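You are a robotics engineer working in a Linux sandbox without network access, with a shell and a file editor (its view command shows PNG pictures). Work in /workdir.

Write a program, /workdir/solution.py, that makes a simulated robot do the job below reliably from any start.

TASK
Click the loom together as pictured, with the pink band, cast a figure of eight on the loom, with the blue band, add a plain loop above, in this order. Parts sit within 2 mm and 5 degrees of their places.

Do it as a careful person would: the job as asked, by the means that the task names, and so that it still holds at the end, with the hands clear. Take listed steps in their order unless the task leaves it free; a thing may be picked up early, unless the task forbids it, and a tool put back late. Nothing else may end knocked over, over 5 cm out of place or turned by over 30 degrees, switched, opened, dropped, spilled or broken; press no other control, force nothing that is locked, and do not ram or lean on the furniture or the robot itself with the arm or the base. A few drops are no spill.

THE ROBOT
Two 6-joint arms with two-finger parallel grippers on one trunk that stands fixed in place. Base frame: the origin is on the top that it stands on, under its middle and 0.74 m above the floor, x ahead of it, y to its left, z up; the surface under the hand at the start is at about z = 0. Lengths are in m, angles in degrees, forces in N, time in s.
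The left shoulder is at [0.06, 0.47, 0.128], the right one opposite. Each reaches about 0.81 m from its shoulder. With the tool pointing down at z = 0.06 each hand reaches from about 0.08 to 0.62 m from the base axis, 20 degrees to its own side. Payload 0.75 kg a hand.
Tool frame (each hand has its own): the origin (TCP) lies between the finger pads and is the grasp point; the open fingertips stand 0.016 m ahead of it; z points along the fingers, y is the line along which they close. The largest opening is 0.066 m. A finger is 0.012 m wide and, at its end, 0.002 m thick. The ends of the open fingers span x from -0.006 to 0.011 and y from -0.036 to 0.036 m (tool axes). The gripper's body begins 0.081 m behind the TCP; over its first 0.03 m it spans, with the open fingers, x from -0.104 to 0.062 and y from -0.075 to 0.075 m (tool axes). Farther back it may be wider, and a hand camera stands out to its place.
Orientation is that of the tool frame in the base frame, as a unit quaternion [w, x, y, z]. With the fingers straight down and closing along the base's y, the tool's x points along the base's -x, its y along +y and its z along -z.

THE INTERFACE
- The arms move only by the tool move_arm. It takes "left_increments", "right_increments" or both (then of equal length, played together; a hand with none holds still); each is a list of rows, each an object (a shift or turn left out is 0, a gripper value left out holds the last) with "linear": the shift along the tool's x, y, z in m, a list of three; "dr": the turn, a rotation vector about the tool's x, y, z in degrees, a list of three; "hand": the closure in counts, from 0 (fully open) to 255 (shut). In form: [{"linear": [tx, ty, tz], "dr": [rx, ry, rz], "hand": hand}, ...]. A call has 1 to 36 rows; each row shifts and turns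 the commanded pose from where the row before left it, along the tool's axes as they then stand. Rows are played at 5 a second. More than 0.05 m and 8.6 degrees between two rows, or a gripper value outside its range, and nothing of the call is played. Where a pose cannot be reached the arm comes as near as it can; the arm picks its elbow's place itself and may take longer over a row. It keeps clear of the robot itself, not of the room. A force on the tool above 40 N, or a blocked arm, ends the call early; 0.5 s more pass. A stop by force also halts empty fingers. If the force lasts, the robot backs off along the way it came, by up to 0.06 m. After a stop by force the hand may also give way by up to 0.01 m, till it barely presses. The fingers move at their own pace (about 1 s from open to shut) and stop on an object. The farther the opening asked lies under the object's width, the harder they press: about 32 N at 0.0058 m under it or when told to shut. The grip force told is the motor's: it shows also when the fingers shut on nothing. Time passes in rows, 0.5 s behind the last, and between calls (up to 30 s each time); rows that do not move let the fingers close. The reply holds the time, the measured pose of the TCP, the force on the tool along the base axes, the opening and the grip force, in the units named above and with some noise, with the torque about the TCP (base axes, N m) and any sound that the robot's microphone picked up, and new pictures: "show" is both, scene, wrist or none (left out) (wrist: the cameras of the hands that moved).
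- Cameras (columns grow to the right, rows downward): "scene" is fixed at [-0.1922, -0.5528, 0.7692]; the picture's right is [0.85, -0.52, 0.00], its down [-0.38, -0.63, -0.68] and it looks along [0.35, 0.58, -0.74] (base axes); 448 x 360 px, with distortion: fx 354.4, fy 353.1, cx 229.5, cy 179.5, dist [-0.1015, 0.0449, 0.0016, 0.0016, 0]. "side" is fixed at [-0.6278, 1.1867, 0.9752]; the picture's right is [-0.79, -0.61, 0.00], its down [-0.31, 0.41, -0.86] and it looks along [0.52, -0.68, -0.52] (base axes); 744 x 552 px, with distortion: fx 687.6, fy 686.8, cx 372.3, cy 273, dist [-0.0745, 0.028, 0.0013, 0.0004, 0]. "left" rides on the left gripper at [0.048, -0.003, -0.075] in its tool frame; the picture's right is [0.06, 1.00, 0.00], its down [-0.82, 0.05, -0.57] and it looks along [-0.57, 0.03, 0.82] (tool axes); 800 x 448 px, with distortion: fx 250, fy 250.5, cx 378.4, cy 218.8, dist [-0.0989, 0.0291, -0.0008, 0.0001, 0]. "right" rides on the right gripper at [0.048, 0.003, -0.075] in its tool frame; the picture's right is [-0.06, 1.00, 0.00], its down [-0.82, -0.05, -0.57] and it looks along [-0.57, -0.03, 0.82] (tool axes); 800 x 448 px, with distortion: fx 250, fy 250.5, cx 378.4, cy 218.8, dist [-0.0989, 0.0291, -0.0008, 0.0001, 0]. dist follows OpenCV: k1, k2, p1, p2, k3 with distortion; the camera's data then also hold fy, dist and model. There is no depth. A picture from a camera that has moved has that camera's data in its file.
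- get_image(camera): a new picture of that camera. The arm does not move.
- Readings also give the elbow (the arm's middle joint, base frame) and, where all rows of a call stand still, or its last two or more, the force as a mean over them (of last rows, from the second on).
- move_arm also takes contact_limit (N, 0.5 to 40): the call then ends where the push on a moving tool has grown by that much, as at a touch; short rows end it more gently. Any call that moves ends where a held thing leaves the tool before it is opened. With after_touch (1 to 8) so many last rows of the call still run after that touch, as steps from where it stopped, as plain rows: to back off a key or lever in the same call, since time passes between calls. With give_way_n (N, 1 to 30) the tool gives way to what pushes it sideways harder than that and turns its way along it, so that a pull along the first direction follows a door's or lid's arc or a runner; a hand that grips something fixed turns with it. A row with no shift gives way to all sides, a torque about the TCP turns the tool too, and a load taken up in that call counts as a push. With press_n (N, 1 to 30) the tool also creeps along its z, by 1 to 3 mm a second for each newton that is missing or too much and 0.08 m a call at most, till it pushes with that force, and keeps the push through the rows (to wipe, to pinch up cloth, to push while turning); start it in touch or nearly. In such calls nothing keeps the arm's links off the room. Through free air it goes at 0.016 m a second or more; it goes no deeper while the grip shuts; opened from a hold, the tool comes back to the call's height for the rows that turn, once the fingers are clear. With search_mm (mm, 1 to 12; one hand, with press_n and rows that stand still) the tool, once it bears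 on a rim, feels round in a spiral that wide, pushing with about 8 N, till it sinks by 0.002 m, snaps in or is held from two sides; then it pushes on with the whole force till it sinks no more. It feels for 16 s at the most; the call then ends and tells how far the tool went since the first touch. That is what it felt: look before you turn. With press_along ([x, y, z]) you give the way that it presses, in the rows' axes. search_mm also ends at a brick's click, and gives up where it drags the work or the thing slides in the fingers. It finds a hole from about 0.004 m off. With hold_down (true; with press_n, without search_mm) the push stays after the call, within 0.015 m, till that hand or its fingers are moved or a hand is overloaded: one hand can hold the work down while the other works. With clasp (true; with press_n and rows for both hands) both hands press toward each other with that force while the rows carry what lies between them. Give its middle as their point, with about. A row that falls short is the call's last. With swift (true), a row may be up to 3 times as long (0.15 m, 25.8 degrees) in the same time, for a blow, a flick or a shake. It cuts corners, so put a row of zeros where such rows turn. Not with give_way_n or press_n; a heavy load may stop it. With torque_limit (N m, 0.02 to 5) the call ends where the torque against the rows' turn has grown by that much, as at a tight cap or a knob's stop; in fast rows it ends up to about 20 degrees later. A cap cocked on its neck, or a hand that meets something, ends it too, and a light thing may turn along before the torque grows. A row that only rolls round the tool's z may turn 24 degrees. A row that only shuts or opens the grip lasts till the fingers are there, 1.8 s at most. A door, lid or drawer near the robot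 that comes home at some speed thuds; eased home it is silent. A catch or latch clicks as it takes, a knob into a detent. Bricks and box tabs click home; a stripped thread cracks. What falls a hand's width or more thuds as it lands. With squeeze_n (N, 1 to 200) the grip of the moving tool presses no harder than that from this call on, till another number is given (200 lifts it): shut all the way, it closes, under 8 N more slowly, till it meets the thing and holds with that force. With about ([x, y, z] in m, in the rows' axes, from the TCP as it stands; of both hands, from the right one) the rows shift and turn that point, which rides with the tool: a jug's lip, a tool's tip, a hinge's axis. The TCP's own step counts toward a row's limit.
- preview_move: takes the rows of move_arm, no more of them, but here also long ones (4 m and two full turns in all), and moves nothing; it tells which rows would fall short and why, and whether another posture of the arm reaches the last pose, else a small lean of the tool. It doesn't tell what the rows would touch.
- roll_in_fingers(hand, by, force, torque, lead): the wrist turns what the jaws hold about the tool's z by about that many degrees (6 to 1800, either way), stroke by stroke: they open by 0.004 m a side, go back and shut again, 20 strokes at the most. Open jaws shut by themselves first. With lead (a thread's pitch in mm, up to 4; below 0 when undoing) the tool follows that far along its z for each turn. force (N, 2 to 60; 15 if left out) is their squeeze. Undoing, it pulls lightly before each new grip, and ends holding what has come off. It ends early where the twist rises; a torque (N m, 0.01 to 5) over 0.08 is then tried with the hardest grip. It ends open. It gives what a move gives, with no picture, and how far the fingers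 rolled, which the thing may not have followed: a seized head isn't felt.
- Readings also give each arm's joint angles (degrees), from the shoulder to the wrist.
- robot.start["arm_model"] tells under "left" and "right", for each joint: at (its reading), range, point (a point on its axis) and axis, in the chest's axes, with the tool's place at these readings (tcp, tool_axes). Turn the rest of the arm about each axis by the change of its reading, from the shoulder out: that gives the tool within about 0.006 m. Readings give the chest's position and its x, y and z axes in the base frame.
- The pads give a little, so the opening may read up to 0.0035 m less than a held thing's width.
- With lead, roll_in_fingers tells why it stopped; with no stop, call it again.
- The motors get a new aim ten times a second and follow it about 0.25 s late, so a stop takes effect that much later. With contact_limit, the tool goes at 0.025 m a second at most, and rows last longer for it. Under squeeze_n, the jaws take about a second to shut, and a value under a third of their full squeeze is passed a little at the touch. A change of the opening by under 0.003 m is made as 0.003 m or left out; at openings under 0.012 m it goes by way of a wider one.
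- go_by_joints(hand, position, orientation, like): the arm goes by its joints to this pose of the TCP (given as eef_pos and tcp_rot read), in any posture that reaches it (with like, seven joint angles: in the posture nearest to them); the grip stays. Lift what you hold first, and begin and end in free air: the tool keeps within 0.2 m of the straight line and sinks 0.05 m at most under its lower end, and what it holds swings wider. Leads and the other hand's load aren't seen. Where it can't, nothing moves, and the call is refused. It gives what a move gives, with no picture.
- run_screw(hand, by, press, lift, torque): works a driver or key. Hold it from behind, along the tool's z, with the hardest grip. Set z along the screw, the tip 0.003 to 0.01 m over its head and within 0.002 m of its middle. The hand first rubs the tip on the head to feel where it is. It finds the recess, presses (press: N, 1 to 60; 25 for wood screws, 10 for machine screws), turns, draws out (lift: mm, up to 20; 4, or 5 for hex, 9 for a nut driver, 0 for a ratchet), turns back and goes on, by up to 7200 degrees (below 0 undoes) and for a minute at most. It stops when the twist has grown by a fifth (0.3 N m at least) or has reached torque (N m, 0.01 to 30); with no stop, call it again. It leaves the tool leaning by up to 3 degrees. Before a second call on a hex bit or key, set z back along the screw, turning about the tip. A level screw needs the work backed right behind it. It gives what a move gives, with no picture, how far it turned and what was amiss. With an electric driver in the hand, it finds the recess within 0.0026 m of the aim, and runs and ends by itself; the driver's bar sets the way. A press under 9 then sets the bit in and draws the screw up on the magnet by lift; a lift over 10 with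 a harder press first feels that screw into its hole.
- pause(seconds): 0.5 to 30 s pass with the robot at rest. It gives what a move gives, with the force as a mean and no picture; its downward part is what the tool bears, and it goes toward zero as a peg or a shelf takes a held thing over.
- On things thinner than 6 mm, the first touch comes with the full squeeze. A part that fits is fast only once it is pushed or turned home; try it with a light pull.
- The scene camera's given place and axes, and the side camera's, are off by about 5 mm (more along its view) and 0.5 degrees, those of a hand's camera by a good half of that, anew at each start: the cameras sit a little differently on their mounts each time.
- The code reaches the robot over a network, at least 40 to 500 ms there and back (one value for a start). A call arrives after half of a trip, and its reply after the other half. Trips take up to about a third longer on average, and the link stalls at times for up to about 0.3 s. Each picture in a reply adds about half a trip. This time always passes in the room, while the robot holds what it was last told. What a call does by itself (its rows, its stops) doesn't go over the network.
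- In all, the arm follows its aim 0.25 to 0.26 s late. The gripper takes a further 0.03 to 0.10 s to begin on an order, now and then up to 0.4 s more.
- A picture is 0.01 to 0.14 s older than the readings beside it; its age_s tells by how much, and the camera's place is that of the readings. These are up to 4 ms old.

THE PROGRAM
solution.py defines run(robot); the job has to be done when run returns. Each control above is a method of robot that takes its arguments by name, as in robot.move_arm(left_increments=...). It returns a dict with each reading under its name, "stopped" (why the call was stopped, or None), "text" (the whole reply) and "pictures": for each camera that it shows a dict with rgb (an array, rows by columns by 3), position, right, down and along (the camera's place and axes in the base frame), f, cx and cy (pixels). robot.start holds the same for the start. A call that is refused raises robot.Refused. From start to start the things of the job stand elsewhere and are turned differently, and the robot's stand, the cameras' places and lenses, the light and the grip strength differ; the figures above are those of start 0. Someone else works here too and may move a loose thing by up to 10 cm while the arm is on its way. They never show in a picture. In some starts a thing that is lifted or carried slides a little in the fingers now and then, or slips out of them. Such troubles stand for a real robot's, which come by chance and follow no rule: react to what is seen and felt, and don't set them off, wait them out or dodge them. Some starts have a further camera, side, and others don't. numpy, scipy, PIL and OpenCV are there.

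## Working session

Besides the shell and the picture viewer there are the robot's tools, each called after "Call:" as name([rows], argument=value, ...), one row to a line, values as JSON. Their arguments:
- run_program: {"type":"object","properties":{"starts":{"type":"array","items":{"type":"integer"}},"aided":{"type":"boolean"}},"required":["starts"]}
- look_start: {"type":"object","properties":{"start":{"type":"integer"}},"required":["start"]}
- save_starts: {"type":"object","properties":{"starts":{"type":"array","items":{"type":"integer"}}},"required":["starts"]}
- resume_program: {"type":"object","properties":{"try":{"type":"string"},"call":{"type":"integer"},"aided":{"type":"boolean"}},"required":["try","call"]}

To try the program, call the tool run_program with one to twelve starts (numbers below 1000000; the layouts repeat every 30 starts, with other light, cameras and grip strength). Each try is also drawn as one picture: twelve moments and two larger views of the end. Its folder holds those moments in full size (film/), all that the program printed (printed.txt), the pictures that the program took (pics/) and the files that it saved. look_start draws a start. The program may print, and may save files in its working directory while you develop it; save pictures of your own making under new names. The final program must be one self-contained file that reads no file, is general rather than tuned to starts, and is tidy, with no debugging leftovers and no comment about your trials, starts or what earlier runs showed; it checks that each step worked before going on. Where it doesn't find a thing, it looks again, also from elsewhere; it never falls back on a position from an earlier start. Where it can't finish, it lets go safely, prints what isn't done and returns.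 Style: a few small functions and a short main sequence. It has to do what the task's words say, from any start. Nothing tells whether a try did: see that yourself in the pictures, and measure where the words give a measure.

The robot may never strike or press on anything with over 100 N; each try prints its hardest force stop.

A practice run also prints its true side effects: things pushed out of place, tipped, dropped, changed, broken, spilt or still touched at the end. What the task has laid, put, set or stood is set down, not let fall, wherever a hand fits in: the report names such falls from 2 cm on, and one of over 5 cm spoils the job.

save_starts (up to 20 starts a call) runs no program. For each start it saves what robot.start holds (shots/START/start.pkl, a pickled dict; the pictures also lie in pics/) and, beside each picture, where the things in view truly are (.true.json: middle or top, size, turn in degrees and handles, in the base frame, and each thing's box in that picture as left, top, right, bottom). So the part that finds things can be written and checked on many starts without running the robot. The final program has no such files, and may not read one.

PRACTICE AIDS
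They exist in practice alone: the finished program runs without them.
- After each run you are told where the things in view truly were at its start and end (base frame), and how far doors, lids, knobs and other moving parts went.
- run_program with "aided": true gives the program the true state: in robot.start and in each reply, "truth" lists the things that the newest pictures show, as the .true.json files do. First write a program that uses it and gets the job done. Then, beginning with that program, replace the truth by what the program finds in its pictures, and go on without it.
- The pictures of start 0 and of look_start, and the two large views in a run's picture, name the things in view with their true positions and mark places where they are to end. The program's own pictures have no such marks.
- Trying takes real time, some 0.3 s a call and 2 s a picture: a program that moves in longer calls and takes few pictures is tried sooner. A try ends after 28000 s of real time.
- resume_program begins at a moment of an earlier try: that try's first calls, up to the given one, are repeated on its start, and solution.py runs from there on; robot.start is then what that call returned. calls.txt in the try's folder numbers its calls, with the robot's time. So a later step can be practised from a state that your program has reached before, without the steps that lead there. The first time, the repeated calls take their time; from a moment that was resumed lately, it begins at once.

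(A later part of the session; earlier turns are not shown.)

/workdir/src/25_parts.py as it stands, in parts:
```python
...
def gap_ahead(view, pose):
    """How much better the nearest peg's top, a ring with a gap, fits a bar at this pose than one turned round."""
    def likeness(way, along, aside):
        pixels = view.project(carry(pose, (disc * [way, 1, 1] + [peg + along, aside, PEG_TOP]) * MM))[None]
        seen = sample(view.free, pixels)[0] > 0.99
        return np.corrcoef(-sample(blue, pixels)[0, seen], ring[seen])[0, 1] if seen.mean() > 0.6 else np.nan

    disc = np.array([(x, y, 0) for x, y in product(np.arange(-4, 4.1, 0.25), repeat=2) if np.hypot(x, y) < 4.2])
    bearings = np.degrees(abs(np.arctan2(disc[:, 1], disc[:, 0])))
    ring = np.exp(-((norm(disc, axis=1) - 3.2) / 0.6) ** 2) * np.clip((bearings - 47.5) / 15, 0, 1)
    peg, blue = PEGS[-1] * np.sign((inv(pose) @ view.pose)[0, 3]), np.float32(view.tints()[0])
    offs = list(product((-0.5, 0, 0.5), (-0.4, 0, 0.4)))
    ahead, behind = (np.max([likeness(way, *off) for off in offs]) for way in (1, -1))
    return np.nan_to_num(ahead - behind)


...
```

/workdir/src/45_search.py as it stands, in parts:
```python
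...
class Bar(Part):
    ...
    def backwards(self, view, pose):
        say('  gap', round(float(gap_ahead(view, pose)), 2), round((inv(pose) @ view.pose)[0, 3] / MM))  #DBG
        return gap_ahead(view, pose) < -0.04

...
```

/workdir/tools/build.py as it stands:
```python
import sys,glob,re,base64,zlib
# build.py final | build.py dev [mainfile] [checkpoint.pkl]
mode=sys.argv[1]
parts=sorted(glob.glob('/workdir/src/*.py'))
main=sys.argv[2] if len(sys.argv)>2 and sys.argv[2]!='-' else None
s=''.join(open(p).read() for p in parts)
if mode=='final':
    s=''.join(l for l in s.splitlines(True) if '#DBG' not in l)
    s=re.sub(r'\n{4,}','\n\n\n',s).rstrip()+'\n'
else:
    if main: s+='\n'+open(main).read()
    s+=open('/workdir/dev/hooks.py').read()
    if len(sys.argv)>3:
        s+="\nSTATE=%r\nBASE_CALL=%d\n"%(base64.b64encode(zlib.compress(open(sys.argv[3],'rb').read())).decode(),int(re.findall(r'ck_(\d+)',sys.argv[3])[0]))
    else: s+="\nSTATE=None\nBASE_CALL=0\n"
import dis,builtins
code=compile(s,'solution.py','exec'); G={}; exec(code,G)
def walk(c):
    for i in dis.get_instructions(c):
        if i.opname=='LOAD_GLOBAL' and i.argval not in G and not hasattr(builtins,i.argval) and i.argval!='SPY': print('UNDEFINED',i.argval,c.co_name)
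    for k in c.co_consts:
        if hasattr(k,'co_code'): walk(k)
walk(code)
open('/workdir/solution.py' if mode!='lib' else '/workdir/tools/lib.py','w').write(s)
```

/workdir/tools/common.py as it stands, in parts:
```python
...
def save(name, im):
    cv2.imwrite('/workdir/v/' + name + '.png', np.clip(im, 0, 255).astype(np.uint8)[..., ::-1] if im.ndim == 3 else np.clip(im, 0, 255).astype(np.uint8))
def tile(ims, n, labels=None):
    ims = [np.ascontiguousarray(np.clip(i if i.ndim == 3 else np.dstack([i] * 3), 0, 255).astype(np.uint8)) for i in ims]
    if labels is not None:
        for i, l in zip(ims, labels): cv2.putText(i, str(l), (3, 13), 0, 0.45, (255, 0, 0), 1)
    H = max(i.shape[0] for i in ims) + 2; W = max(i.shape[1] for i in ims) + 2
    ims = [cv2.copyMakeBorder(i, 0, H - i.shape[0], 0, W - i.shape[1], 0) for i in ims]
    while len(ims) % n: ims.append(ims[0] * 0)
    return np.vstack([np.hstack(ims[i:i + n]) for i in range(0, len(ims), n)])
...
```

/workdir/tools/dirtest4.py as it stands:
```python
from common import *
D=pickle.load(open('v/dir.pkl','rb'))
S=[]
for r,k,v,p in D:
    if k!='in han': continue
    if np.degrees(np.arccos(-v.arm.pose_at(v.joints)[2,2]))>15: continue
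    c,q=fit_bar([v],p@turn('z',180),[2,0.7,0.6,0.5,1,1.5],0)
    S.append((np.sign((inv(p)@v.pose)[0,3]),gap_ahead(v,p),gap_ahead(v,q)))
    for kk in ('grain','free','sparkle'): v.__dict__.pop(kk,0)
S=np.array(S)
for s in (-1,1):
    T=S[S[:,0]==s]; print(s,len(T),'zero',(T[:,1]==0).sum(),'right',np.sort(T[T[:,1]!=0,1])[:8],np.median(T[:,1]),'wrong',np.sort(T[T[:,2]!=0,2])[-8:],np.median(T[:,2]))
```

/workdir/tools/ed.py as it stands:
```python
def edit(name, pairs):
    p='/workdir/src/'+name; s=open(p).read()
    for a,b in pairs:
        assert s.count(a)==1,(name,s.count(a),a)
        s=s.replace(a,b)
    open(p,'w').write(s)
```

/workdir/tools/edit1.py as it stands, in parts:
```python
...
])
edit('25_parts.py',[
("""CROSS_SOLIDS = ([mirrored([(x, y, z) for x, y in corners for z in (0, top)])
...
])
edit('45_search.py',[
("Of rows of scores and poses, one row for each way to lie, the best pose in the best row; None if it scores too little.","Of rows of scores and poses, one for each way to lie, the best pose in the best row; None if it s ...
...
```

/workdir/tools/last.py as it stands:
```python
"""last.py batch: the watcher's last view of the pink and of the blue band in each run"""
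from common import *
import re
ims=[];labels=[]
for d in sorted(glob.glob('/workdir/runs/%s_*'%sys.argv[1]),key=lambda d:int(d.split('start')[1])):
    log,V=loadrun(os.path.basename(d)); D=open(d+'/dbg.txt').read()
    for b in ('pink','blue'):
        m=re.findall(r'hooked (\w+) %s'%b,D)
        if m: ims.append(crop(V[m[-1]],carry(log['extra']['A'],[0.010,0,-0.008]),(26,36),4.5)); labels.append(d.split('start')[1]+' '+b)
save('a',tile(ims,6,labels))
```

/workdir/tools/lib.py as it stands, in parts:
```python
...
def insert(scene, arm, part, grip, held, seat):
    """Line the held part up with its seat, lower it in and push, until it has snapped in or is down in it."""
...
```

View /workdir/v/a.png

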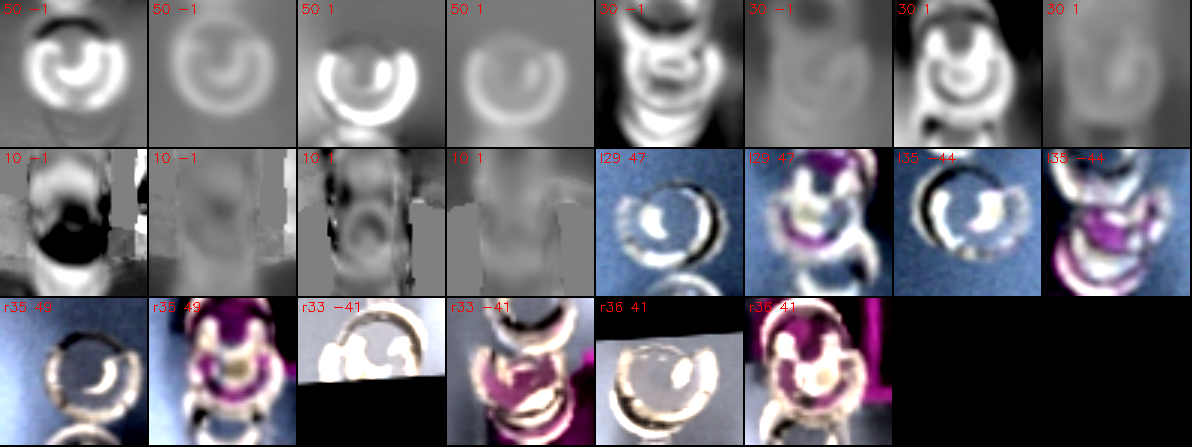

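```bash
cd /workdir && cat > /tmp/e.py <<'EOF'
import sys; sys.path.insert(0,'/workdir/tools')
from ed import edit
edit('25_parts.py', [('''fits a bar at this pose than one turned round."""
''','''fits a bar at this pose than one turned round.

    A gap that opens toward the bar's end shows more plainly, so more is asked of it.
    """
'''),
('''    return np.nan_to_num(ahead - behind)
''','''    return np.nan_to_num(ahead - behind - 0.09 * np.sign(peg))
''')])
EOF
python /tmp/e.py; python tools/build.py lib; sed -n '/^def gap_ahead/,/^def spot_combs/p' src/25_parts.py; sed -n '244,$p' runs/063_start106/dbg.txt | cut -c1-200; cat src/60_bands.py
```

```text
def gap_ahead(view, pose):
    """How much better the nearest peg's top, a ring with a gap, fits a bar at this pose than one turned round.

    A gap that opens toward the bar's end shows more plainly, so more is asked of it.
    """
    def likeness(way, along, aside):
        pixels = view.project(carry(pose, (disc * [way, 1, 1] + [peg + along, aside, PEG_TOP]) * MM))[None]
        seen = sample(view.free, pixels)[0] > 0.99
        return np.corrcoef(-sample(blue, pixels)[0, seen], ring[seen])[0, 1] if seen.mean() > 0.6 else np.nan

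    disc = np.array([(x, y, 0) for x, y in product(np.arange(-4, 4.1, 0.25), repeat=2) if np.hypot(x, y) < 4.2])
    bearings = np.degrees(abs(np.arctan2(disc[:, 1], disc[:, 0])))
    ring = np.exp(-((norm(disc, axis=1) - 3.2) / 0.6) ** 2) * np.clip((bearings - 47.5) / 15, 0, 1)
    peg, blue = PEGS[-1] * np.sign((inv(pose) @ view.pose)[0, 3]), np.float32(view.tints()[0])
    offs = list(product((-0.5, 0, 0.5), (-0.4, 0, 0.4)))
    ahead, behind = (np.max([likeness(way, *off) for off in offs]) for way in (1, -1))
    return np.nan_to_num(ahead - behind - 0.09 * np.sign(peg))


def spot_combs(detail, known, step):
  ck before the pink figure of eight 1046
pink band right 0 -180 [ 16.7 -90. ]
  ring r37 1.06 [ 0.99 24.38  0.  ]
  ring r38 1.22 [-1.12  0.    0.  ]
  down 3 [0.27 0.2  0.56] [-0.04 -0.14  0.05] [-0.9 -1.   1.7]
  tweak 256 [-0.52 -1.41 -0.32]
  ck band in hand 1074
    steer [ 3  0 30  0] [0.29 0.29 0.39] [-0.6 -0.1  1.5]
    steer [ 3  0 14  0] [ 0.04 -0.61 -0.41] [-0.1  0.9 -1.1]
  tweak 174 [-0.15  0.21  0.01]
    sides l57 pink band -2 9 1.0 [-10.    7.8]
    steer [1.  0.4 3.  0. ] [0.14 0.02 0.71] [-1.1  0.8 -0.5]
    steer [10.   0.2  4.   0. ] [ 0.14 -0.6  -0.16] [-0.2 -0.2  0.3]
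    steer [18.  -2.5  4.2  0. ] [-0.58 -0.15  0.45] [ 2.6  2.8 -1.4]
    rolled [17.9   2.01  4.38] [-0.17 -0.14 -0.74] [ 0.6  1.1 -0.6]
    steer [27.   0.   3.5  1. ] [0.05 0.2  0.07] [ 0.4  2.9 -0.2]
    sides l58 pink band 20 2 0.99 [-4.8  6.8]
    sides l58 pink band 3.5 -3 0.89 [-3.4  3.6]
    sides l58 pink band 20 2 0.99 [-4.8  6.8]
    steer [27.  -0.8  2.5  1. ] [ 0.02 -0.33 -0.05] [ 3.3  2.3 -2.4]
    steer [27.  -0.8 -1.   1. ] [ 0.55 -0.27 -0.43] [-1.5  0.2 -0.5]
    steer [27.  -0.8 -3.   1. ] [-0.3   0.55  0.91] [ 0.5 -2.4  5. ]
    steer [27.  -3.5 -3.5  1. ] [0.28 1.3  0.56] [ 3.6 -2.8  7. ]
    steer [27.   1.1 -5.   1. ] [ 0.32 -2.68  1.91] [-7.3 -8.5  9.2]
    steer [28.5 -1.2  2.5  1. ] [-0.01 -0.45 -0.97] [ 0.9  2.5 -1. ]
    sides l59 pink band 20 2 1.0 [-6.6  5.2]
    sides l59 pink band 3.5 -3 0.58 [-3.4  1.8]
    sides l59 pink band 20 2 1.0 [-6.6  5.2]
    steer [28.5 -0.3  2.5  1. ] [-0.5   0.58  0.94] [ 0.   1.3 -1.5]
    steer [28.5 -0.3 -1.   1. ] [-0.13  0.58 -0.11] [ 2.3  1.9 -0.8]
    steer [28.5 -0.3 -3.   1. ] [-0.52 -0.07  0.3 ] [-3.2 -1.3  1.3]
    steer [28.5 -3.  -3.5  1. ] [ 0.3  -0.04  0.4 ] [ 2.3  1.2 -0.7]
    steer [28.5  1.6 -5.   1. ] [ 0.05 -0.11  0.06] [-1.1  0.4 -0.9]
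    steer [28.5 -0.7 -8.5  1. ] [ 0.09 -0.24 -0.43] [-0.8 -1.3  0.5]
    steer [ 28.5  -0.7 -11.    1. ] [ 0.37 -0.65 -0.62] [-0.4  0.7 -0.5]
    sides l60 pink band 17 -8.8 0.99 [-9.4  0.2]
    steer [28.5 -0.7  2.5  1. ] [-0.28 -0.46 -0.14] [ 1.9  2.2 -1. ]
    sides l61 pink band 20 2 1.0 [-9.8  6.6]
    sides l61 pink band 3.5 -3 0.0 None
    steer [27  0  4  1] [ 0.6   0.27 -0.57] [-0.9 -1.1 -0.8]
    steer [18.   2.5  4.2  1. ] [0.42 0.14 0.21] [ 1.2 -1.2 -0.8]
    rolled [17.83 -2.    4.95] [ 0.14 -0.3  -0.09] [0.3 0.5 0.5]
    steer [10.   0.2  4.   0. ] [-0.11  0.55  0.08] [-2.9 -1.7 -0.2]
    steer [1.  0.4 3.  0. ] [-1.19  0.15  0.89] [-2.4 -2.7  1.1]
    steer [ 3.   0.4 14.   0. ] [-0.28  0.73  0.37] [ 2.5  2.3 -1.5]
    steer [ 3  0 30  1] [-0.49  0.22  0.93] [0.  0.5 0.3]
    steer [ 3  0 14  1] [-0.18 -0.59 -0.27] [-0.3  0.  -0.1]
  tweak 164 [-0.03  0.22  0.11]
    sides l62 pink band -2 9 1.0 [-8.8  9. ]
    steer [ 1.  -0.6  3.   1. ] [0.18 0.39 0.07] [ 0.3  0.9 -0.9]
    steer [10.  -0.3  4.   1. ] [ 0.11  0.   -0.3 ] [-0.7 -0.3  0.2]
    steer [18.   2.5  4.2  1. ] [ 0.53 -0.39 -0.16] [ 1.7  2.6 -0.4]
    rolled [18.14 -2.52  4.64] [-0.24  0.15  0.6 ] [ 2.2  2.3 -0.7]
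    steer [27.   0.   3.5  0. ] [-0.54 -0.01  1.17] [ 2.1  4.1 -1.7]
    sides l63 pink band 20 2 1.0 [-6.4  5.6]
    sides l63 pink band 3.5 -3 0.88 [-2.6  3.2]
    sides l63 pink band 20 2 1.0 [-6.4  5.6]
    steer [27.   1.   2.5  0. ] [ 0.53 -0.12  0.49] [-3.8 -0.4 -0.4]
    steer [27.  1. -1.  0.] [-0.08 -0.79 -0.65] [-0.2  0.6  0. ]
    steer [27.  1. -3.  0.] [ 0.2  -0.69  0.58] [-2.8 -6.1  3. ]
    steer [27.  -1.7 -3.5  0. ] [0.31 1.98 0.39] [ 2.1 -2.3  6.7]
    steer [27.   2.9 -5.   0. ] [ 0.47 -0.48  1.68] [ -8.4 -12.3  10.9]
    steer [28.5  0.6  2.5  0. ] [ 0.26  0.01 -0.11] [ 0.5  1.3 -0.7]
    sides l64 pink band 20 2 0.99 [-6.   5.4]
    sides l64 pink band 3.5 -3 0.53 [-2.8  2.6]
    sides l64 pink band 20 2 0.99 [-6.   5.4]
    steer [28.5  1.3  2.5  0. ] [0.05 0.08 0.03] [ 0.3  2.1 -1. ]
    steer [28.5  1.3 -1.   0. ] [0.4  0.03 0.18] [1.3 1.6 2.2]
    steer [28.5  1.3 -3.   0. ] [-0.55 -0.12 -0.3 ] [-0.8  0.2  0.4]
    steer [28.5 -1.4 -3.5  0. ] [ 0.33 -0.46 -0.57] [ 2.3  2.2 -0.3]
    steer [28.5  3.2 -5.   0. ] [ 0.43 -0.58 -0.19] [ 1.2  2.2 -0.8]
    steer [28.5  0.9 -8.5  0. ] [0.06 0.75 0.58] [ 0.3  0.7 -1.2]
    steer [ 28.5   0.9 -11.    0. ] [-0.23 -0.16  0.15] [ 1.6  2.2 -0.2]
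    sides l65 pink band 17 -8.8 1.0 [-5.  5.]
    hooked l65 pink band -8.8 [-0.  -0.  -1.4 -2.4 -3.4 -4.2] [0.  0.  1.4 2.  2.8 3.6]
    steer [27  0  4  0] [ 0.36  0.65 -0.39] [ 1.9  2.5 -1.4]
    steer [18.  -2.5  4.2  0. ] [ 0.75 -0.54 -0.86] [ 0.2 -0.8 -1.3]
    rolled [18.65  3.63  3.61] [-0.54  0.49  0.08] [0.1 2.  0. ]
    steer [10.  -0.3  4.   1. ] [ 0.36  1.13 -0.46] [-2.8 -2.6  1.1]
    steer [ 1.  -0.6  3.   1. ] [ 0.15 -1.13  0.88] [-2.7 -2.9  0.7]
    steer [ 3.  -0.6 14.   1. ] [ 0.3   0.08 -0.42] [-0.3  0.4 -2.7]
    steer [ 3  0 30  0] [ 0.13 -0.12  0.43] [-1.3  0.3 -3. ]
    steer [ 3  0 14  0] [ 0.15  0.16 -0.12] [0.7 0.  0.2]
  tweak 150 [ 0.17 -0.11  0.01]
    sides l66 pink band -2 9 1.0 [-8.8  9. ]
    steer [1.  0.2 3.  0. ] [-0.25  0.68 -0.24] [0.  0.  1.1]
    steer [10.   0.1  4.   0. ] [-0.44  0.17 -0.73] [ 1.9  2.7 -1.5]
    steer [18.  -2.5  4.2  0. ] [ 0.26 -0.01 -0.01] [ 2.9  3.  -1.9]
    rolled [19.12  1.95  3.8 ] [-0.6  -0.11 -0.37] [ 0.1 -0.5 -1.1]
    steer [27.   0.   3.5  1. ] [-0.03 -0.07 -0.07] [ 0.   1.1 -0.5]
    sides l67 pink band 20 2 0.99 [-5.4  6.4]
    sides l67 pink band 3.5 -3 0.74 [-3.4  2.6]
    sides l67 pink band 20 2 0.99 [-5.4  6.4]
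    steer [27.  -0.3  2.5  1. ] [-0.02  0.2   0.38] [ 0.9  0.9 -1. ]
    steer [27.  -0.3 -1.   1. ] [-0.3   0.09  0.53] [-0.3  1.   1.3]
    steer [27.  -0.3 -3.   1. ] [-0.8   0.27  1.22] [-0.2  1.1  5.8]
    steer [27.  -3.  -3.5  1. ] [0.29 1.93 0.58] [3.  0.6 5.2]
    steer [27.   1.6 -5.   1. ] [ 0.45 -2.01  1.49] [-6.6 -9.3 10.6]
    steer [28.5 -0.7  2.5  1. ] [-0.09 -0.49 -0.42] [-0.9 -0.2 -1.3]
    sides l68 pink band 20 2 1.0 [-4.  6.]
    sides l68 pink band 3.5 -3 0.22 [1.  1.6]
    sides l68 pink band 20 2 1.0 [-4.  6.]
    steer [28.5 -2.2  2.5  1. ] [-0.15  0.26 -0.29] [ 0.6  0.2 -2.2]
    steer [28.5 -2.2 -1.   1. ] [0.21 0.56 0.86] [0.8 0.9 0.3]
    steer [28.5 -2.2 -3.   1. ] [ 0.1  -0.63  0.35] [1.3 0.2 2.3]
    steer [28.5 -4.9 -3.5  1. ] [-0.38 -0.21 -0.36] [3.6 0.7 1. ]
    steer [28.5 -0.3 -5.   1. ] [-0.17  0.3  -0.68] [-1.2 -1.1  0.9]
    steer [28.5 -2.6 -8.5  1. ] [-0.43 -0.13  0.67] [-0.9  0.3  2. ]
    steer [ 28.5  -2.6 -11.    1. ] [ 0.59  0.02 -0.53] [0.5 0.7 0.3]
    sides l69 pink band 17 -8.8 1.0 [-2.4  3.6]
    steer [28.5 -2.6  2.5  1. ] [ 0.56 -0.4   0.16] [-2.  -0.8 -2.1]
    sides l70 pink band 20 2 1.0 [-5.8  3.2]
    sides l70 pink band 3.5 -3 0.0 None
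    steer [27  0  4  1] [0.37 0.09 0.97] [-3.5 -2.1  0.9]
    steer [18.   2.5  4.2  1. ] [ 0.38  0.03 -0.16] [-2.  -3.1  0.6]
    rolled [17.42 -1.35  4.84] [ 0.13 -0.39  0.07] [-0.4 -0.4  0.8]
    steer [10.   0.1  4.   0. ] [-0.73 -0.83 -0.47] [-1.3 -2.2  0.5]
    steer [1.  0.2 3.  0. ] [ 0.06  0.17 -0.11] [-1.1 -0.1  0.7]
    steer [ 3.   0.2 14.   0. ] [-0.59 -0.22  0.2 ] [-1.7  0.  -1.1]
    steer [ 3  0 30  1] [-0.09 -0.58 -0.53] [-2.4 -1.4 -0.1]
    steer [ 3  0 14  1] [-0.66  0.17  0.11] [-0.4  0.4 -0.8]
  tweak 154 [ 0.01  0.01 -0.04]
    sides l71 pink band -2 9 1.0 [-5.2  9.4]
    steer [ 1. -2.  3.  1.] [-0.09  0.26  0.97] [2.3 2.2 0.2]
    steer [10. -1.  4.  1.] [ 0.68 -0.52 -0.35] [ 0.6 -0.9 -1.3]
    steer [18.   2.5  4.2  1. ] [0.35 0.51 0.02] [1.5 0.8 0.2]
    rolled [18.44 -1.92  4.64] [-0.03  0.01 -0.23] [ 0.6  0.5 -0.8]
    steer [27.   0.   3.5  0. ] [-0.41  0.47 -0.29] [ 3.2  3.2 -2.9]
    sides l72 pink band 20 2 1.0 [-7.2  6. ]
    sides l72 pink band 3.5 -3 0.0 None
    steer [27  0  4  0] [ 0.36 -0.06 -0.83] [ 1.8  2.  -2.4]
    steer [18.  -2.5  4.2  0. ] [-0.16 -0.5   0.05] [-1.6 -2.2  0.3]
    rolled [17.65  2.34  4.55] [-0.04  0.26  0.39] [-0.8 -0.1  0.4]
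    steer [10. -1.  4.  1.] [ 0.4   0.2  -0.75] [-0.7  0.7 -0.8]
    steer [ 1. -2.  3.  1.] [-0.38 -0.77  0.34] [-0.4 -1.3  1.2]
    steer [ 3. -2. 14.  1.] [ 0.08  0.23 -0.91] [-0.3 -0.6 -3.1]
    steer [ 3  0 30  0] [-0.32 -0.21 -0.45] [0.3 1.3 0.2]
    steer [ 3  0 14  0] [ 0.53 -0.08  0.29] [-0.2 -1.   0. ]
  tweak 157 [-0.01 -0.07  0.02]
    sides l73 pink band -2 9 1.0 [-7.6  5.4]
    steer [1.  1.1 3.  0. ] [-0.29 -0.68 -0.96] [-1.4 -0.2  0.2]
    steer [10.   0.5  4.   0. ] [-0.5  -0.22  0.22] [ 0.9  1.1 -0.8]
    steer [18.  -2.5  4.2  0. ] [-0.31  0.51  0.85] [-0.3  0.9  0. ]
    rolled [18.47  2.77  4.7 ] [ 0.06 -0.    0.06] [ 0.6  0.5 -0.8]
    steer [27.   0.   3.5  1. ] [-0.18 -0.17  0.34] [ 2.9  3.4 -1.6]
    sides l74 pink band 20 2 0.99 [-8.8  8.2]
    sides l74 pink band 3.5 -3 0.0 None
    steer [27  0  4  1] [-0.61 -0.27  0.09] [ 2.   0.6 -1.1]
    steer [18.   2.5  4.2  1. ] [0.11 0.45 0.12] [-2.  -2.8  0.8]
    rolled [18.47 -1.56  4.38] [ 0.33 -0.09  0.21] [-0.4 -0.3 -0.4]
    steer [10.   0.5  4.   0. ] [-0.82  0.04 -0.05] [-3.1 -2.   1. ]
    steer [1.  1.1 3.  0. ] [0.06 0.33 0.35] [-2.2 -2.7  1.3]
    steer [ 3.   1.1 14.   0. ] [-0.4   1.07 -0.25] [-0.7  0.5 -3. ]
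    steer [ 3  0 30  1] [-0.39  0.38  0.19] [-1.  -0.9 -1. ]
    steer [ 3  0 14  1] [-0.24 -0.7   0.33] [ 1.9  1.4 -0.2]
  tweak 163 [-0.01 -0.08 -0.08]
    sides l75 pink band -2 9 1.0 [-9.6  8.4]
    steer [ 1.  -0.1  3.   1. ] [-0.24  0.16 -0.41] [ 0.  -0.2  1.4]
    steer [10. -0.  4.  1.] [ 0.31 -0.58  0.24] [ 3.1  1.8 -1.5]
    steer [18.   2.5  4.2  1. ] [0.13 0.29 0.63] [ 2.5  2.  -2.2]
    rolled [19.06 -2.24  4.13] [ 0.57 -0.09  0.1 ] [ 0.3  0.3 -1.1]
    steer [27.   0.   3.5  0. ] [-1.14 -0.04  0.5 ] [ 2.7  3.1 -2.1]
    sides l76 pink band 20 2 1.0 [-6.8  5.4]
    sides l76 pink band 3.5 -3 0.82 [-2.4  3.2]
    sides l76 pink band 20 2 1.0 [-6.8  5.4]
    steer [27.   1.3  2.5  0. ] [ 0.23 -0.34  0.05] [-0.6  0.9 -0.9]
    steer [27.   1.3 -1.   0. ] [-0.4   0.03  0.83] [ 1.6  3.  -0.5]
    steer [27.   1.3 -3.   0. ] [ 0.78 -0.04 -0.  ] [-2.   0.5  1.8]
    steer [27.  -1.4 -3.5  0. ] [0.42 1.21 0.21] [ 3.8 -5.1  3.5]
    steer [27.   3.2 -5.   0. ] [ 0.45 -3.09  1.39] [ -4.7 -12.1  10.5]
    steer [28.5  0.9  2.5  0. ] [-0.54 -0.7  -0.23] [1.3 3.  0. ]
    sides l77 pink band 20 2 1.0 [-6.4  5.2]
    sides l77 pink band 3.5 -3 0.72 [-3.8  2.8]
    sides l77 pink band 20 2 1.0 [-6.4  5.2]
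    steer [28.5  1.4  2.5  0. ] [ 0.23 -0.61 -0.12] [ 0.   0.3 -0.4]
    steer [28.5  1.4 -1.   0. ] [-0.39  0.29  0.25] [ 1.7  1.3 -0.8]
    steer [28.5  1.4 -3.   0. ] [ 0.17  0.06 -0.08] [-1.3 -0.5  1.1]
    steer [28.5 -1.3 -3.5  0. ] [0.23 0.46 0.12] [ 3.2  3.2 -1.6]
    steer [28.5  3.3 -5.   0. ] [-0.14 -0.47  0.03] [-1.7 -0.3  0.3]
    steer [28.5  1.  -8.5  0. ] [ 0.72  0.32 -0.19] [1.  0.8 1. ]
    steer [ 28.5   1.  -11.    0. ] [0.01 0.38 0.54] [ 1.8  2.4 -1.5]
    sides l78 pink band 17 -8.8 1.0 [-0.2  4. ]
    steer [28.5  1.   2.5  0. ] [-0.1  -0.86  0.04] [ 1.3  3.1 -1.4]
    sides l79 pink band 20 2 0.99 [-5.4  4.4]
    sides l79 pink band 3.5 -3 1.0 [-1.   1.4]
    sides l79 pink band 20 2 0.99 [-5.4  4.4]
    steer [28.5  0.4  2.5  0. ] [-0.03 -0.6   0.11] [-1.   0.5 -1.3]
    steer [28.5  0.4 -1.   0. ] [-1.22  0.21  0.33] [ 0.1  1.2 -0.7]
    steer [28.5  0.4 -3.   0. ] [-0.23 -0.3  -0.26] [0.  2.2 2.4]
    steer [28.5 -2.3 -3.5  0. ] [ 0.15  0.62 -0.52] [ 3.8  2.4 -1. ]
    steer [28.5  2.3 -5.   0. ] [0.34 0.17 0.38] [-1.5 -1.2  0.1]
    steer [28.5  0.  -8.5  0. ] [-0.35 -0.43  0.19] [1.2 1.7 0.3]
    steer [ 28.5   0.  -11.    0. ] [-0.44  0.21  0.55] [-0.3  0.6  0.6]
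    sides l80 pink band 17 -8.8 1.0 [0.8 3.6]
    steer [28.5  0.   2.5  0. ] [ 0.36 -0.19  0.17] [ 3.4  4.3 -2.2]
    sides l81 pink band 20 2 1.0 [-5.4  4.8]
    sides l81 pink band 3.5 -3 1.0 [-0.6  3.8]
    sides l81 pink band 20 2 1.0 [-5.4  4.8]
    steer [28.5 -0.8  2.5  0. ] [ 0.37 -0.06  0.06] [ 0.2  2.  -0.6]
    steer [28.5 -0.8 -1.   0. ] [-0.39  0.14  0.44] [1.2 1.5 2.5]
    steer [28.5 -0.8 -3.   0. ] [-0.34 -0.14  0.31] [1.1 0.7 3.2]
    steer [28.5 -3.5 -3.5  0. ] [0.5  0.57 0.09] [-1.1 -3.7 -1.5]
    steer [28.5  1.1 -5.   0. ] [-1.54 -1.76  2.62] [-8.6 -9.6  9.1]
    steer [30.  -1.2  2.5  0. ] [0.09 1.79 0.47] [1.  1.8 0.7]
    steer [27  0  4  0] [ 0.21  0.08 -0.59] [-1.3  0.3 -1.1]
    steer [18.  -2.5  4.2  0. ] [0.29 0.66 0.45] [-2.2 -1.3  1.1]
    rolled [17.66  4.41  5.54] [0.34 0.26 0.78] [ 1.7  1.8 -0.8]
    steer [10. -0.  4.  1.] [0.2  0.9  0.85] [ 0.2  0.  -0.4]
    steer [ 1.  -0.1  3.   1. ] [-0.19  0.65  0.95] [ 0.9  0.7 -0.5]
    steer [ 3.  -0.1 14.   1. ] [-0.31 -0.42  0.05] [ 1.1  0.7 -2.3]
    steer [ 3  0 30  0] [ 0.48 -0.06 -0.56] [-0.5 -1.7 -0.7]
    steer [ 3  0 14  0] [ 0.17 -0.16  0.57] [1.9 0.2 0.3]
  tweak 155 [ 0.   -0.05 -0.07]
    sides l82 pink band -2 9 1.0 [-8.2  7.4]
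    steer [1.  0.3 3.  0. ] [-0.    0.74  0.27] [-0.3 -0.1 -0.4]
    steer [10.   0.2  4.   0. ] [ 0.63 -0.52 -1.03] [ 1.6  1.2 -1.9]
    steer [18.  -2.5  4.2  0. ] [ 0.73 -0.35 -0.5 ] [-1.1 -0.5  0.5]
    rolled [18.22  2.16  4.22] [ 0.09 -0.07 -0.45] [0.  0.2 0.3]
    steer [27.   0.   3.5  1. ] [-1.07  0.4   0.63] [ 3.7  3.  -1.6]
    sides l83 pink band 20 2 1.0 [-6.2  8.2]
    sides l83 pink band 3.5 -3 0.0 None
    steer [27  0  4  1] [ 0.14 -0.51 -0.5 ] [ 2.3  2.4 -1.8]
    steer [18.   2.5  4.2  1. ] [-0.17 -0.8  -0.05] [-1.8  0.   0.1]
    rolled [17.34 -1.53  5.07] [-0.07 -0.3   0.82] [ 1.4  0.1 -0.6]
    steer [10.   0.2  4.   0. ] [ 1.12  0.03 -0.39] [-2.8 -2.   0.9]
    steer [1.  0.3 3.  0. ] [-1.35 -1.57  0.63] [ 1.   0.7 -0.8]
    steer [ 3.   0.3 14.   0. ] [0.62 0.1  0.26] [ 0.4  0.  -0.2]
    steer [ 3  0 30  1] [ 0.01  0.31 -0.13] [-0.7  0.5 -0.2]
    steer [ 3  0 14  1] [-0.73 -0.35  0.86] [2.  0.7 0.9]
  tweak 154 [-0.    0.04  0.09]
    sides l84 pink band -2 9 1.0 [-6.2  7.6]
    steer [ 1. -1.  3.  1.] [-0.29 -0.17 -0.5 ] [ 0.  -1.3  1.9]
    steer [10.  -0.5  4.   1. ] [ 0.46 -0.19 -0.45] [ 3.2  2.5 -1.6]
    steer [18.   2.5  4.2  1. ] [ 0.05 -0.1  -0.15] [ 1.7  2.4 -1.8]
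    rolled [17.64 -2.37  4.59] [ 0.27 -0.1  -0.87] [-0.3  0.6 -0.6]
    steer [27.   0.   3.5  0. ] [-0.65  0.05  0.32] [ 3.7  3.  -2.2]
    sides l85 pink band 20 2 1.0 [-8.8  8.6]
    sides l85 pink band 3.5 -3 0.0 None
    steer [27  0  4  0] [-0.2  -0.42 -0.35] [ 3.   2.7 -1.5]
    steer [18.  -2.5  4.2  0. ] [-0.68 -0.31  0.13] [-1.  -1.6 -1.4]
    rolled [17.51  3.56  4.5 ] [ 0.16  0.17 -0.24] [ 1.7  0.4 -0.6]
    steer [10.  -0.5  4.   1. ] [0.73 0.18 0.27] [-2.6 -2.6  0.6]
    steer [ 1. -1.  3.  1.] [0.57 0.08 0.12] [-1.7 -2.6  0.9]
    steer [ 3. -1. 14.  1.] [-0.28  0.27 -0.04] [-1.7 -0.5 -0.3]
  put [-0.2   1.82  0.17 -0.3  -0.44  0.7 ] [-0.6 -0.4  1.4]


# ---------------------------------------------------------------- the bands

# How a band shows in a picture's tints, whether it is crossed, and how far down the pegs it goes (mm).
Band = namedtuple('Band', 'name shade crossed depth')
PINK = Band('pink band', lambda blue, magenta: np.minimum(-blue / 0.3, magenta / 0.5), True, 11)
BLUE = Band('blue band', lambda blue, magenta: np.minimum((blue - 0.55) / 0.4, (0.25 - magenta) / 0.2), False, 6)
RING, RING_MIDDLE, PINCH = 8.3 * MM, 15 * MM, 3.7 * MM
SEAT, ROW = 13.6 * MM, 16.7 * MM


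class Missing(Trouble):
    """A band is not where it should be."""


def band_colour(view, band, points):
    """How clearly a picture shows the band's colour at these rows of points: 1 fully, 0 hardly, less not at all."""
    return sample(np.float32(np.clip(band.shade(*view.tints()), -1.5, 1)), view.project(points))


def pinch(scene, arm, ring, yaws=(90, -90), heights=(0, 0.05)):
    """A tool pose at the top of a standing ring, whose axis is its frame's x; yaws of 90 take it by its faces."""
    for bend, lean, yaw in product((60, 45, 30), (0, 12, 24, 36, -12, -24), yaws):
        pose = ring @ turn('x', lean) @ shift(z=RING - PINCH) @ turn('z', yaw) @ DOWN @ shift(*-TIP)
        if all(scene.allows(arm, shift(z=z) @ pose, margin=4) for z in heights) and arm.solve(pose)[2] > bend:
            return shift(z=heights[0]) @ pose
    raise Trouble('the band stand is out of reach')


def find_ring(view, band, ring, along):
    """The frame of the ring whose upper half a picture shows in the stand, up to so many mm along it from a guess."""
    arc = carry(turn('y', 90), circle(0, 7.9, 0, 40)[10:31])
    places = np.mgrid[-5:5.1:0.25, -along:along + 0.1:0.5, :1].reshape(3, -1).T * MM
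    scores = band_colour(view, band, carry(ring, places[:, None] + arc)).mean(1)
    scores -= np.median(scores)
    say('  ring', view.name, round(scores.max(), 2), places[scores > 0.85 * scores.max()].mean(0) / MM)  #DBG
    if scores.max() < 0.3:
        raise Missing('the %s was not seen in the stand' % band.name)
    return ring @ shift(*places[scores > 0.85 * scores.max()].mean(0))


def take_band(scene, arm, band, first_look):
    """Find a band in the stand by its colour, from its side and then edge on; pinch its top and lift it out."""
    ring, arm.load = scene.board @ shift(STAND, 0, RING_MIDDLE), NOTHING
    for yaws, height, along in ((*first_look, 45), ((90, -90), 0.025, 0)):
        scene.travel(arm, pinch(scene, arm, ring, yaws, [height]), opening=0.03)
        ring = find_ring(arm.look(), band, ring, along)
    arm.grip(0.014)
    descend(arm, pinch(scene, arm, ring))
    arm.grip(0)
    arm.load = TIP[None] + [0, 0, 2 * RING]
    rise(arm, 0.04)


class Casting:
    """The last two pegs of a row: one hand casts on them, leaning outward, while the other watches along the row.

    Places are in mm from the top of the inner peg: x toward the outer peg, y aside and z up.
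    """

    def __init__(self, scene, arm, row, lean, spin, twist):
        self.scene, self.arm, self.watcher = scene, arm, scene.arms[arm.sign > 0]
        self.pegs = scene.board @ flat(row, 0.09 * arm.sign, 90 * arm.sign, SEAT + PEG_TOP * MM)
        self.lean, self.spin, self.twist = lean, spin, twist

    def tool(self, x, y, z, twisted):
        place = shift(x * MM, y * MM, z * MM)
        return self.pegs @ place @ self.lean @ turn('z', 90 + self.spin + twisted * self.twist) @ DOWN @ shift(*-TIP)

    def is_possible(self):
        stops = [(3, 30, 0), (40, 20, 0), (40, -12, 0), (21, 2, 0.33)]
        stops += [(x, z, 1 - roll) for x, z, roll in stops[::-1]]
        poses = [self.tool(x, 0, z, roll) for x, z, roll in stops]
        return (all(self.scene.allows(self.arm, pose, margin=4) for pose in poses)
                and abs(np.diff([self.arm.solve(pose)[5] for pose in poses])).max() < 90
                and self.viewpoint() is not None and self.scene.permits(self.arm, poses))

    def viewpoint(self):
        """A pose of the watching hand with its camera over the row, clear of the casting hand."""
        sights = carry(self.pegs, np.array([[x, y, 0] for x in (-10, 28) for y in (-10, 10)]) * MM)
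        hull = np.r_[HAND_HULL, finger_points(FULL_OPEN)]
        for back, tilt, yaw in product((0.03, 0.045, 0.06), (20, 35, 50, 5), (180, 160, 200, 135, 225, 90, 270)):
            eye = shift(-back, 0, 0.11) @ turn('y', -tilt) @ turn('z', yaw) @ DOWN
            place = eye @ shift(*-self.watcher.mount[:3, 3])
            if (carry(place, hull)[:, 0].max() < -0.015 and self.scene.allows(self.watcher, self.pegs @ place, 0.02, 4)
                    and self.watcher.sees(self.pegs @ place, sights).all()):
                return self.pegs @ place
        return None

    def steer(self, stops, within=1.0):
        for stop in stops:
            self.arm.move(self.tool(*stop), stride=0.005)
            self.arm.settle(self.tool(*stop), within, max(within, 1.0), 4)
            say('    steer', np.round(stop, 1), (inv(self.pegs) @ self.arm.pose - inv(self.pegs) @ self.tool(*stop))[:3, 3] / MM, self.arm.force)  #DBG

    def sides(self, view, band, x, z):
        """How far the band reaches toward -y and +y where it passes a place along the row; zeros if it does not."""
        points = np.moveaxis(np.mgrid[x - 0.5:x + 0.6:0.5, -15:15:0.2, z:z + 0.5][..., 0], 0, -1)
        colour = band_colour(view, band, carry(self.pegs, points * MM)).clip(0).mean(0)
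        asides = points[0, colour > max(0.2, 0.4 * colour.max()), 1]
        if x in (-2, 3.5, 17, 20, 31): say('    sides', view.name, band.name, x, z, round(colour.max(), 2), asides[[0, -1]] if len(asides) else None)  #DBG
        return asides[[0, -1]] * [-1, 1] if len(asides) else np.zeros(2)

    def centred(self, sides, lever):
        """The y for the fingertips that centres a band with these sides, if they move lever times as far as it."""
        return carry(inv(self.pegs) @ self.arm.pose, TIP)[1] / MM + lever * (sides[0] - sides[1]) / 2

    def is_hooked(self, view, band, z):
        """Whether the band passes round the inner peg, and crosses itself beyond it if it should."""
        sides = np.array([self.sides(view, band, x, z) for x in range(4, 15, 2)])
        say('    hooked', view.name, band.name, z, -sides[:, 0], sides[:, 1])  #DBG
        if band.crossed:
            return sides[0].min() > 0.6 and 0 < sides.sum(1).min() < 3.5
        return sides[0].min() > 3.4 and np.median(sides.sum(1)) > 6

    def is_on(self, view, band):
        z = -0.8 * band.depth
        return self.is_hooked(view, band, z) and self.sides(view, band, 17, z).min() > 2.9

    def way_on(self, band, roll):
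        """The stops that hang the held ring on the inner peg and draw it out to where the hand is rolled."""
        self.steer([(3, 0, 30, roll), (3, 0, 14, roll)])
        sides = self.sides(sight_board(self.scene, self.watcher), band, -2, 9)
        if not sides.any():
            raise Missing('the %s was not seen in the fingers' % band.name)
        aside = self.centred(sides, 1) * (sides.sum() > 10)
        return [(3, aside, 14, roll), (1, aside, 3, roll), (10, aside / 2, 4, roll)]

    def roll_over(self, before, after):
        """Roll the hand over the outer peg by its last joint alone, which swings the fingertips up and clear of it."""
        self.steer([(18, (before - after) * TIP[0] / MM, 4.2, before)])
        if before != after:
            spin = self.arm.sign * (after - before) * self.twist
            self.arm.follow(way_through([self.arm.joints, self.arm.joints + spin * np.eye(6)[5]]))
            say('    rolled', carry(inv(self.pegs) @ self.arm.pose, TIP) / MM, step_between(self.tool(18, 0, 4, after), self.arm.pose)[3:], self.arm.force)  #DBG

    def sink(self, x, y, depth, roll):
        """Lower the fingertips behind the outer peg, swaying both strands off its cap; tells whether they got down."""
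        for sway, z in ((0.4, -1), (0.4, -3), (-2.3, -3.5), (2.3, -5), (0, -depth / 2 - 3), (0, -depth)):
            self.steer([(x, y + sway, z, roll)], 0.8)
            if self.arm.force[2] > 2 * TOUCH:
                return False
        return True

    def lower(self, band, roll):
        """Centre the stretched band and lower it over the outer peg; tells whether it went round both."""
        x, bias = 27.0, 0.0
        for _ in range(4):
            view = self.watcher.look()
            if not (self.sides(view, band, 20, 2).any() and self.sides(view, band, 3.5, -3).any()):
                return False
            y = self.centred(self.sides(view, band, 20, 2), 1.35) + bias
            self.steer([(x, y + 0.4, 2.5, roll)], 0.7)
            if self.sink(x, y, band.depth, roll):
                view = self.watcher.look()
                sides = self.sides(view, band, 17, -0.8 * band.depth)
                if sides.min() > 3.1:
                    return self.is_hooked(view, band, -0.8 * band.depth)
                bias += 0.7 * np.sign(sides[0] - sides[1])
            else:
                x += 1.5
            self.steer([(x, y, 2.5, roll)])
        return False

    def release(self, band, roll):
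        """Open the fingers and draw them back; a band that clings to a corner of theirs is slipped off sideways."""
        self.arm.grip(0.004)
        self.arm.load = NOTHING
        for aside in (-13, 13, -18, 18):
            self.steer([(37, 0, -band.depth, roll)], 2.0)
            if not self.sides(self.watcher.look(), band, 31, -band.depth).any():
                break
            self.steer([(31, aside, -band.depth, roll)], 2.0)
        self.steer([(40, 0, 20, roll)], 3.0)

    def lay(self, band):
        """Cast the band that the hand holds, and let go of it; each new attempt starts from the hand's other roll."""
        self.scene.travel(self.arm, self.tool(3, 0, 30, 0))
        sight_board(self.scene, self.arm)
        self.scene.travel(self.watcher, self.viewpoint(), opening=FULL_OPEN)
        checkpoint(self.scene, 'band in hand')  #DBG
        for before in (0, 1) * 4:
            after = before ^ band.crossed
            stops = self.way_on(band, before)
            self.steer(stops[1:], 1.2)
            self.roll_over(before, after)
            self.steer([(27, 0, 3.5, after)], 1.2)
            if self.lower(band, after):
                return self.release(band, after)
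            self.steer([(27, 0, 4, after)])
            self.roll_over(after, before)
            self.steer(stops[::-1], 1.2)
        raise Trouble('the %s did not go round the pegs' % band.name)


def choose_casting(scene):
    """The most even way to cast at the loom's right end, where the pegs' caps overhang against the band's pull."""
    leans = [turn('z', heading) @ turn('y', slant) for heading, slant in ((0, 45), (15, 43), (25, 42))]
    turns = (0, -180), (15, -180), (-15, -165), (-15, -150), (30, -180)
    for lean, (spin, twist), row in product(leans, turns, (ROW, -ROW)):
        casting = Casting(scene, scene.arms[1], row, lean, spin, twist)
        if casting.is_possible():
            return casting
    raise Trouble('no two pegs are within reach')


def cast(scene, band):
    """Take a band from the stand and lay it round the two pegs; if it is missed, look for it from elsewhere."""
    scene.map_parts()
    scene.casting = casting = scene.casting or choose_casting(scene)
    say(band.name, casting.arm.side, casting.spin, casting.twist, (inv(scene.board) @ casting.pegs)[:2, 3] / MM); EXTRA['A'] = casting.pegs  #DBG
    for first_look in (((180, 0), 0.045), ((0, 180), 0.06), ((180, 0), 0.03)):
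        with suppress(Missing):
            scene.make_way(casting.arm)
            take_band(scene, casting.arm, band, first_look)
            casting.lay(band)
            if casting.is_on(casting.watcher.look(), band):
                return
            raise Trouble('the %s does not lie as it should' % band.name)
    raise Trouble('the %s could not be taken from the stand' % band.name)
```

```bash
cd /workdir && python tools/last.py 063; for s in 102 103 104 105 107 108 109; do echo -n "$s: "; grep -c "ck band in hand" runs/063_start$s/dbg.txt; done; grep -h "eased" runs/063_*/dbg.txt | awk '{gsub(/[\[\]]/," "); print $4, $7}' | sort -k2 -n | awk '{a[NR]=$0} END{print NR, a[1]," | ",a[2]," | ", a[int(NR/2)]," | ", a[NR-1]," | ",a[NR]}'; grep -h "seated" runs/063_*/dbg.txt | grep -v "True" | cut -c1-150
```

```text
102: 2
103: 2
104: 2
105: 2
107: 2
108: 2
109: 2
64 -2.59 1.72  |  -0.82 2.06  |  0.53 7.72  |  -1.04 17.39  |  -0.94 18.
```

View /workdir/v/a.png

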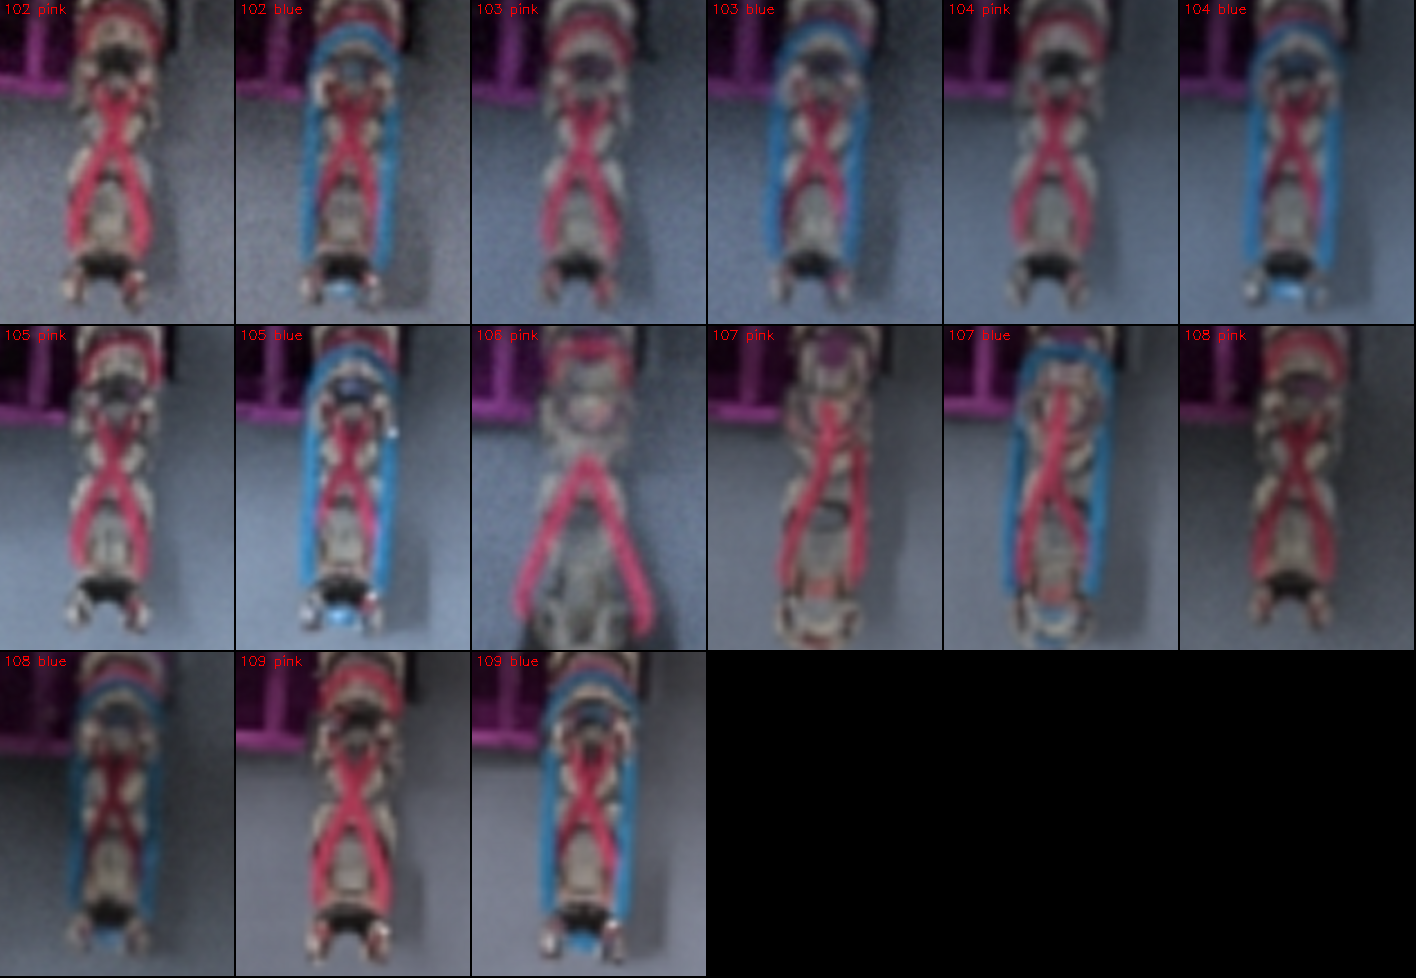

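```bash
cd /workdir && sed -i 's/if seen.mean() > 0.6 else np.nan/if seen.mean() > 0.35 else np.nan/' src/25_parts.py && python tools/build.py lib && sed -i "s#^D=pickle.load(open('v/dir.pkl','rb'))#D=pickle.load(open('v/dir.pkl','rb'))+pickle.load(open('v/dir63.pkl','rb'))#" tools/dirtest4.py && python tools/dirtest4.py
```

```text
-1 138 zero 3 right [-0.09  0.12  0.12  0.13  0.14  0.14  0.15  0.15] 0.2883510973328657 wrong [-0.15 -0.14 -0.14 -0.12 -0.11 -0.09 -0.02  0.06] -0.2981852012642785
1 113 zero 1 right [-0.06  0.03  0.14  0.16  0.17  0.19  0.19  0.2 ] 0.4205729824446106 wrong [-0.2  -0.18 -0.18 -0.15 -0.07 -0.01 -0.01  0.09] -0.42478720547699056
```

```bash
cd /workdir && for c in 0.5 0.6; do sed -i -E "s/if seen.mean\(\) > 0\.[0-9]+ else np.nan/if seen.mean() > $c else np.nan/" src/25_parts.py && python tools/build.py lib && python tools/dirtest4.py; done
```

```text
-1 138 zero 7 right [0.12 0.12 0.13 0.14 0.15 0.15 0.16 0.16] 0.28403559390127153 wrong [-0.15 -0.15 -0.14 -0.14 -0.12 -0.11 -0.09 -0.02] -0.2974251856948414
1 113 zero 1 right [-0.06  0.03  0.14  0.16  0.17  0.19  0.19  0.2 ] 0.4205729824446106 wrong [-0.2  -0.18 -0.18 -0.15 -0.07 -0.01 -0.01  0.09] -0.42478720547699056
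-1 138 zero 9 right [0.12 0.12 0.13 0.14 0.15 0.15 0.16 0.16] 0.28143657116142706 wrong [-0.15 -0.15 -0.14 -0.14 -0.12 -0.11 -0.09 -0.02] -0.29472821187503095
1 113 zero 3 right [0.14 0.16 0.17 0.19 0.19 0.2  0.2  0.22] 0.4205729824446106 wrong [-0.22 -0.21 -0.2  -0.18 -0.18 -0.15 -0.07 -0.01] -0.42478720547699056
```

```bash
cd /workdir && cat > /tmp/e.py <<'EOF'
import sys; sys.path.insert(0,'/workdir/tools')
from ed import edit
edit('25_parts.py', [('''    return np.nan_to_num(ahead - behind - 0.09 * np.sign(peg))
''','''    return ahead - behind - 0.09 * np.sign(peg)
'''),('''so more is asked of it.
''','''so more is asked of it.  NaN if the peg is out of view.
''')])
edit('45_search.py', [('gap_ahead(view, pose) < -0.04','gap_ahead(view, pose) < 0')])
EOF
python /tmp/e.py; rm -rf src_bak10; cp -r src src_bak10; python tools/build.py final; wc solution.py; awk 'length>120 {print FNR": "length}' solution.py; grep -n -i -E "dbg|say\(|start [0-9]|trial|open\(|pickle|truth" solution.py; python -m pyflakes solution.py 2>&1 | head; cp solution.py dev/final_064.py
cat > tools/lastfinal.py <<'EOF'
import sys, glob, os, cv2, numpy as np
sys.path.insert(0,'/workdir/tools')
from common import tile, save
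ims=[];lab=[]
for d in sorted(glob.glob('/workdir/runs/%s_*'%sys.argv[1])):
    fs=sorted(glob.glob(d+'/pics/*_left.png'),key=lambda f:int(os.path.basename(f).split('_')[0]))
    im=cv2.imread(fs[-1])[...,::-1].astype(np.float32)
    r,g,b=np.moveaxis(np.log(im+4),-1,0)
    pink=((r-g>0.55)&(r-b>0.25)).astype(np.float32)
    y,x=np.unravel_index(cv2.GaussianBlur(pink,(0,0),14).argmax(),pink.shape)
    M=np.array([[3.2,0,(45-x)*3.2],[0,3.2,(50-y)*3.2]])
    ims.append(cv2.warpAffine(im,M,(288,320),flags=cv2.INTER_CUBIC)); lab.append(d.split('start')[-1])
save('a',tile(ims,5,lab))
EOF
```

```text
 1857 12135 91909 solution.py
python3.13: No module named pyflakes
```

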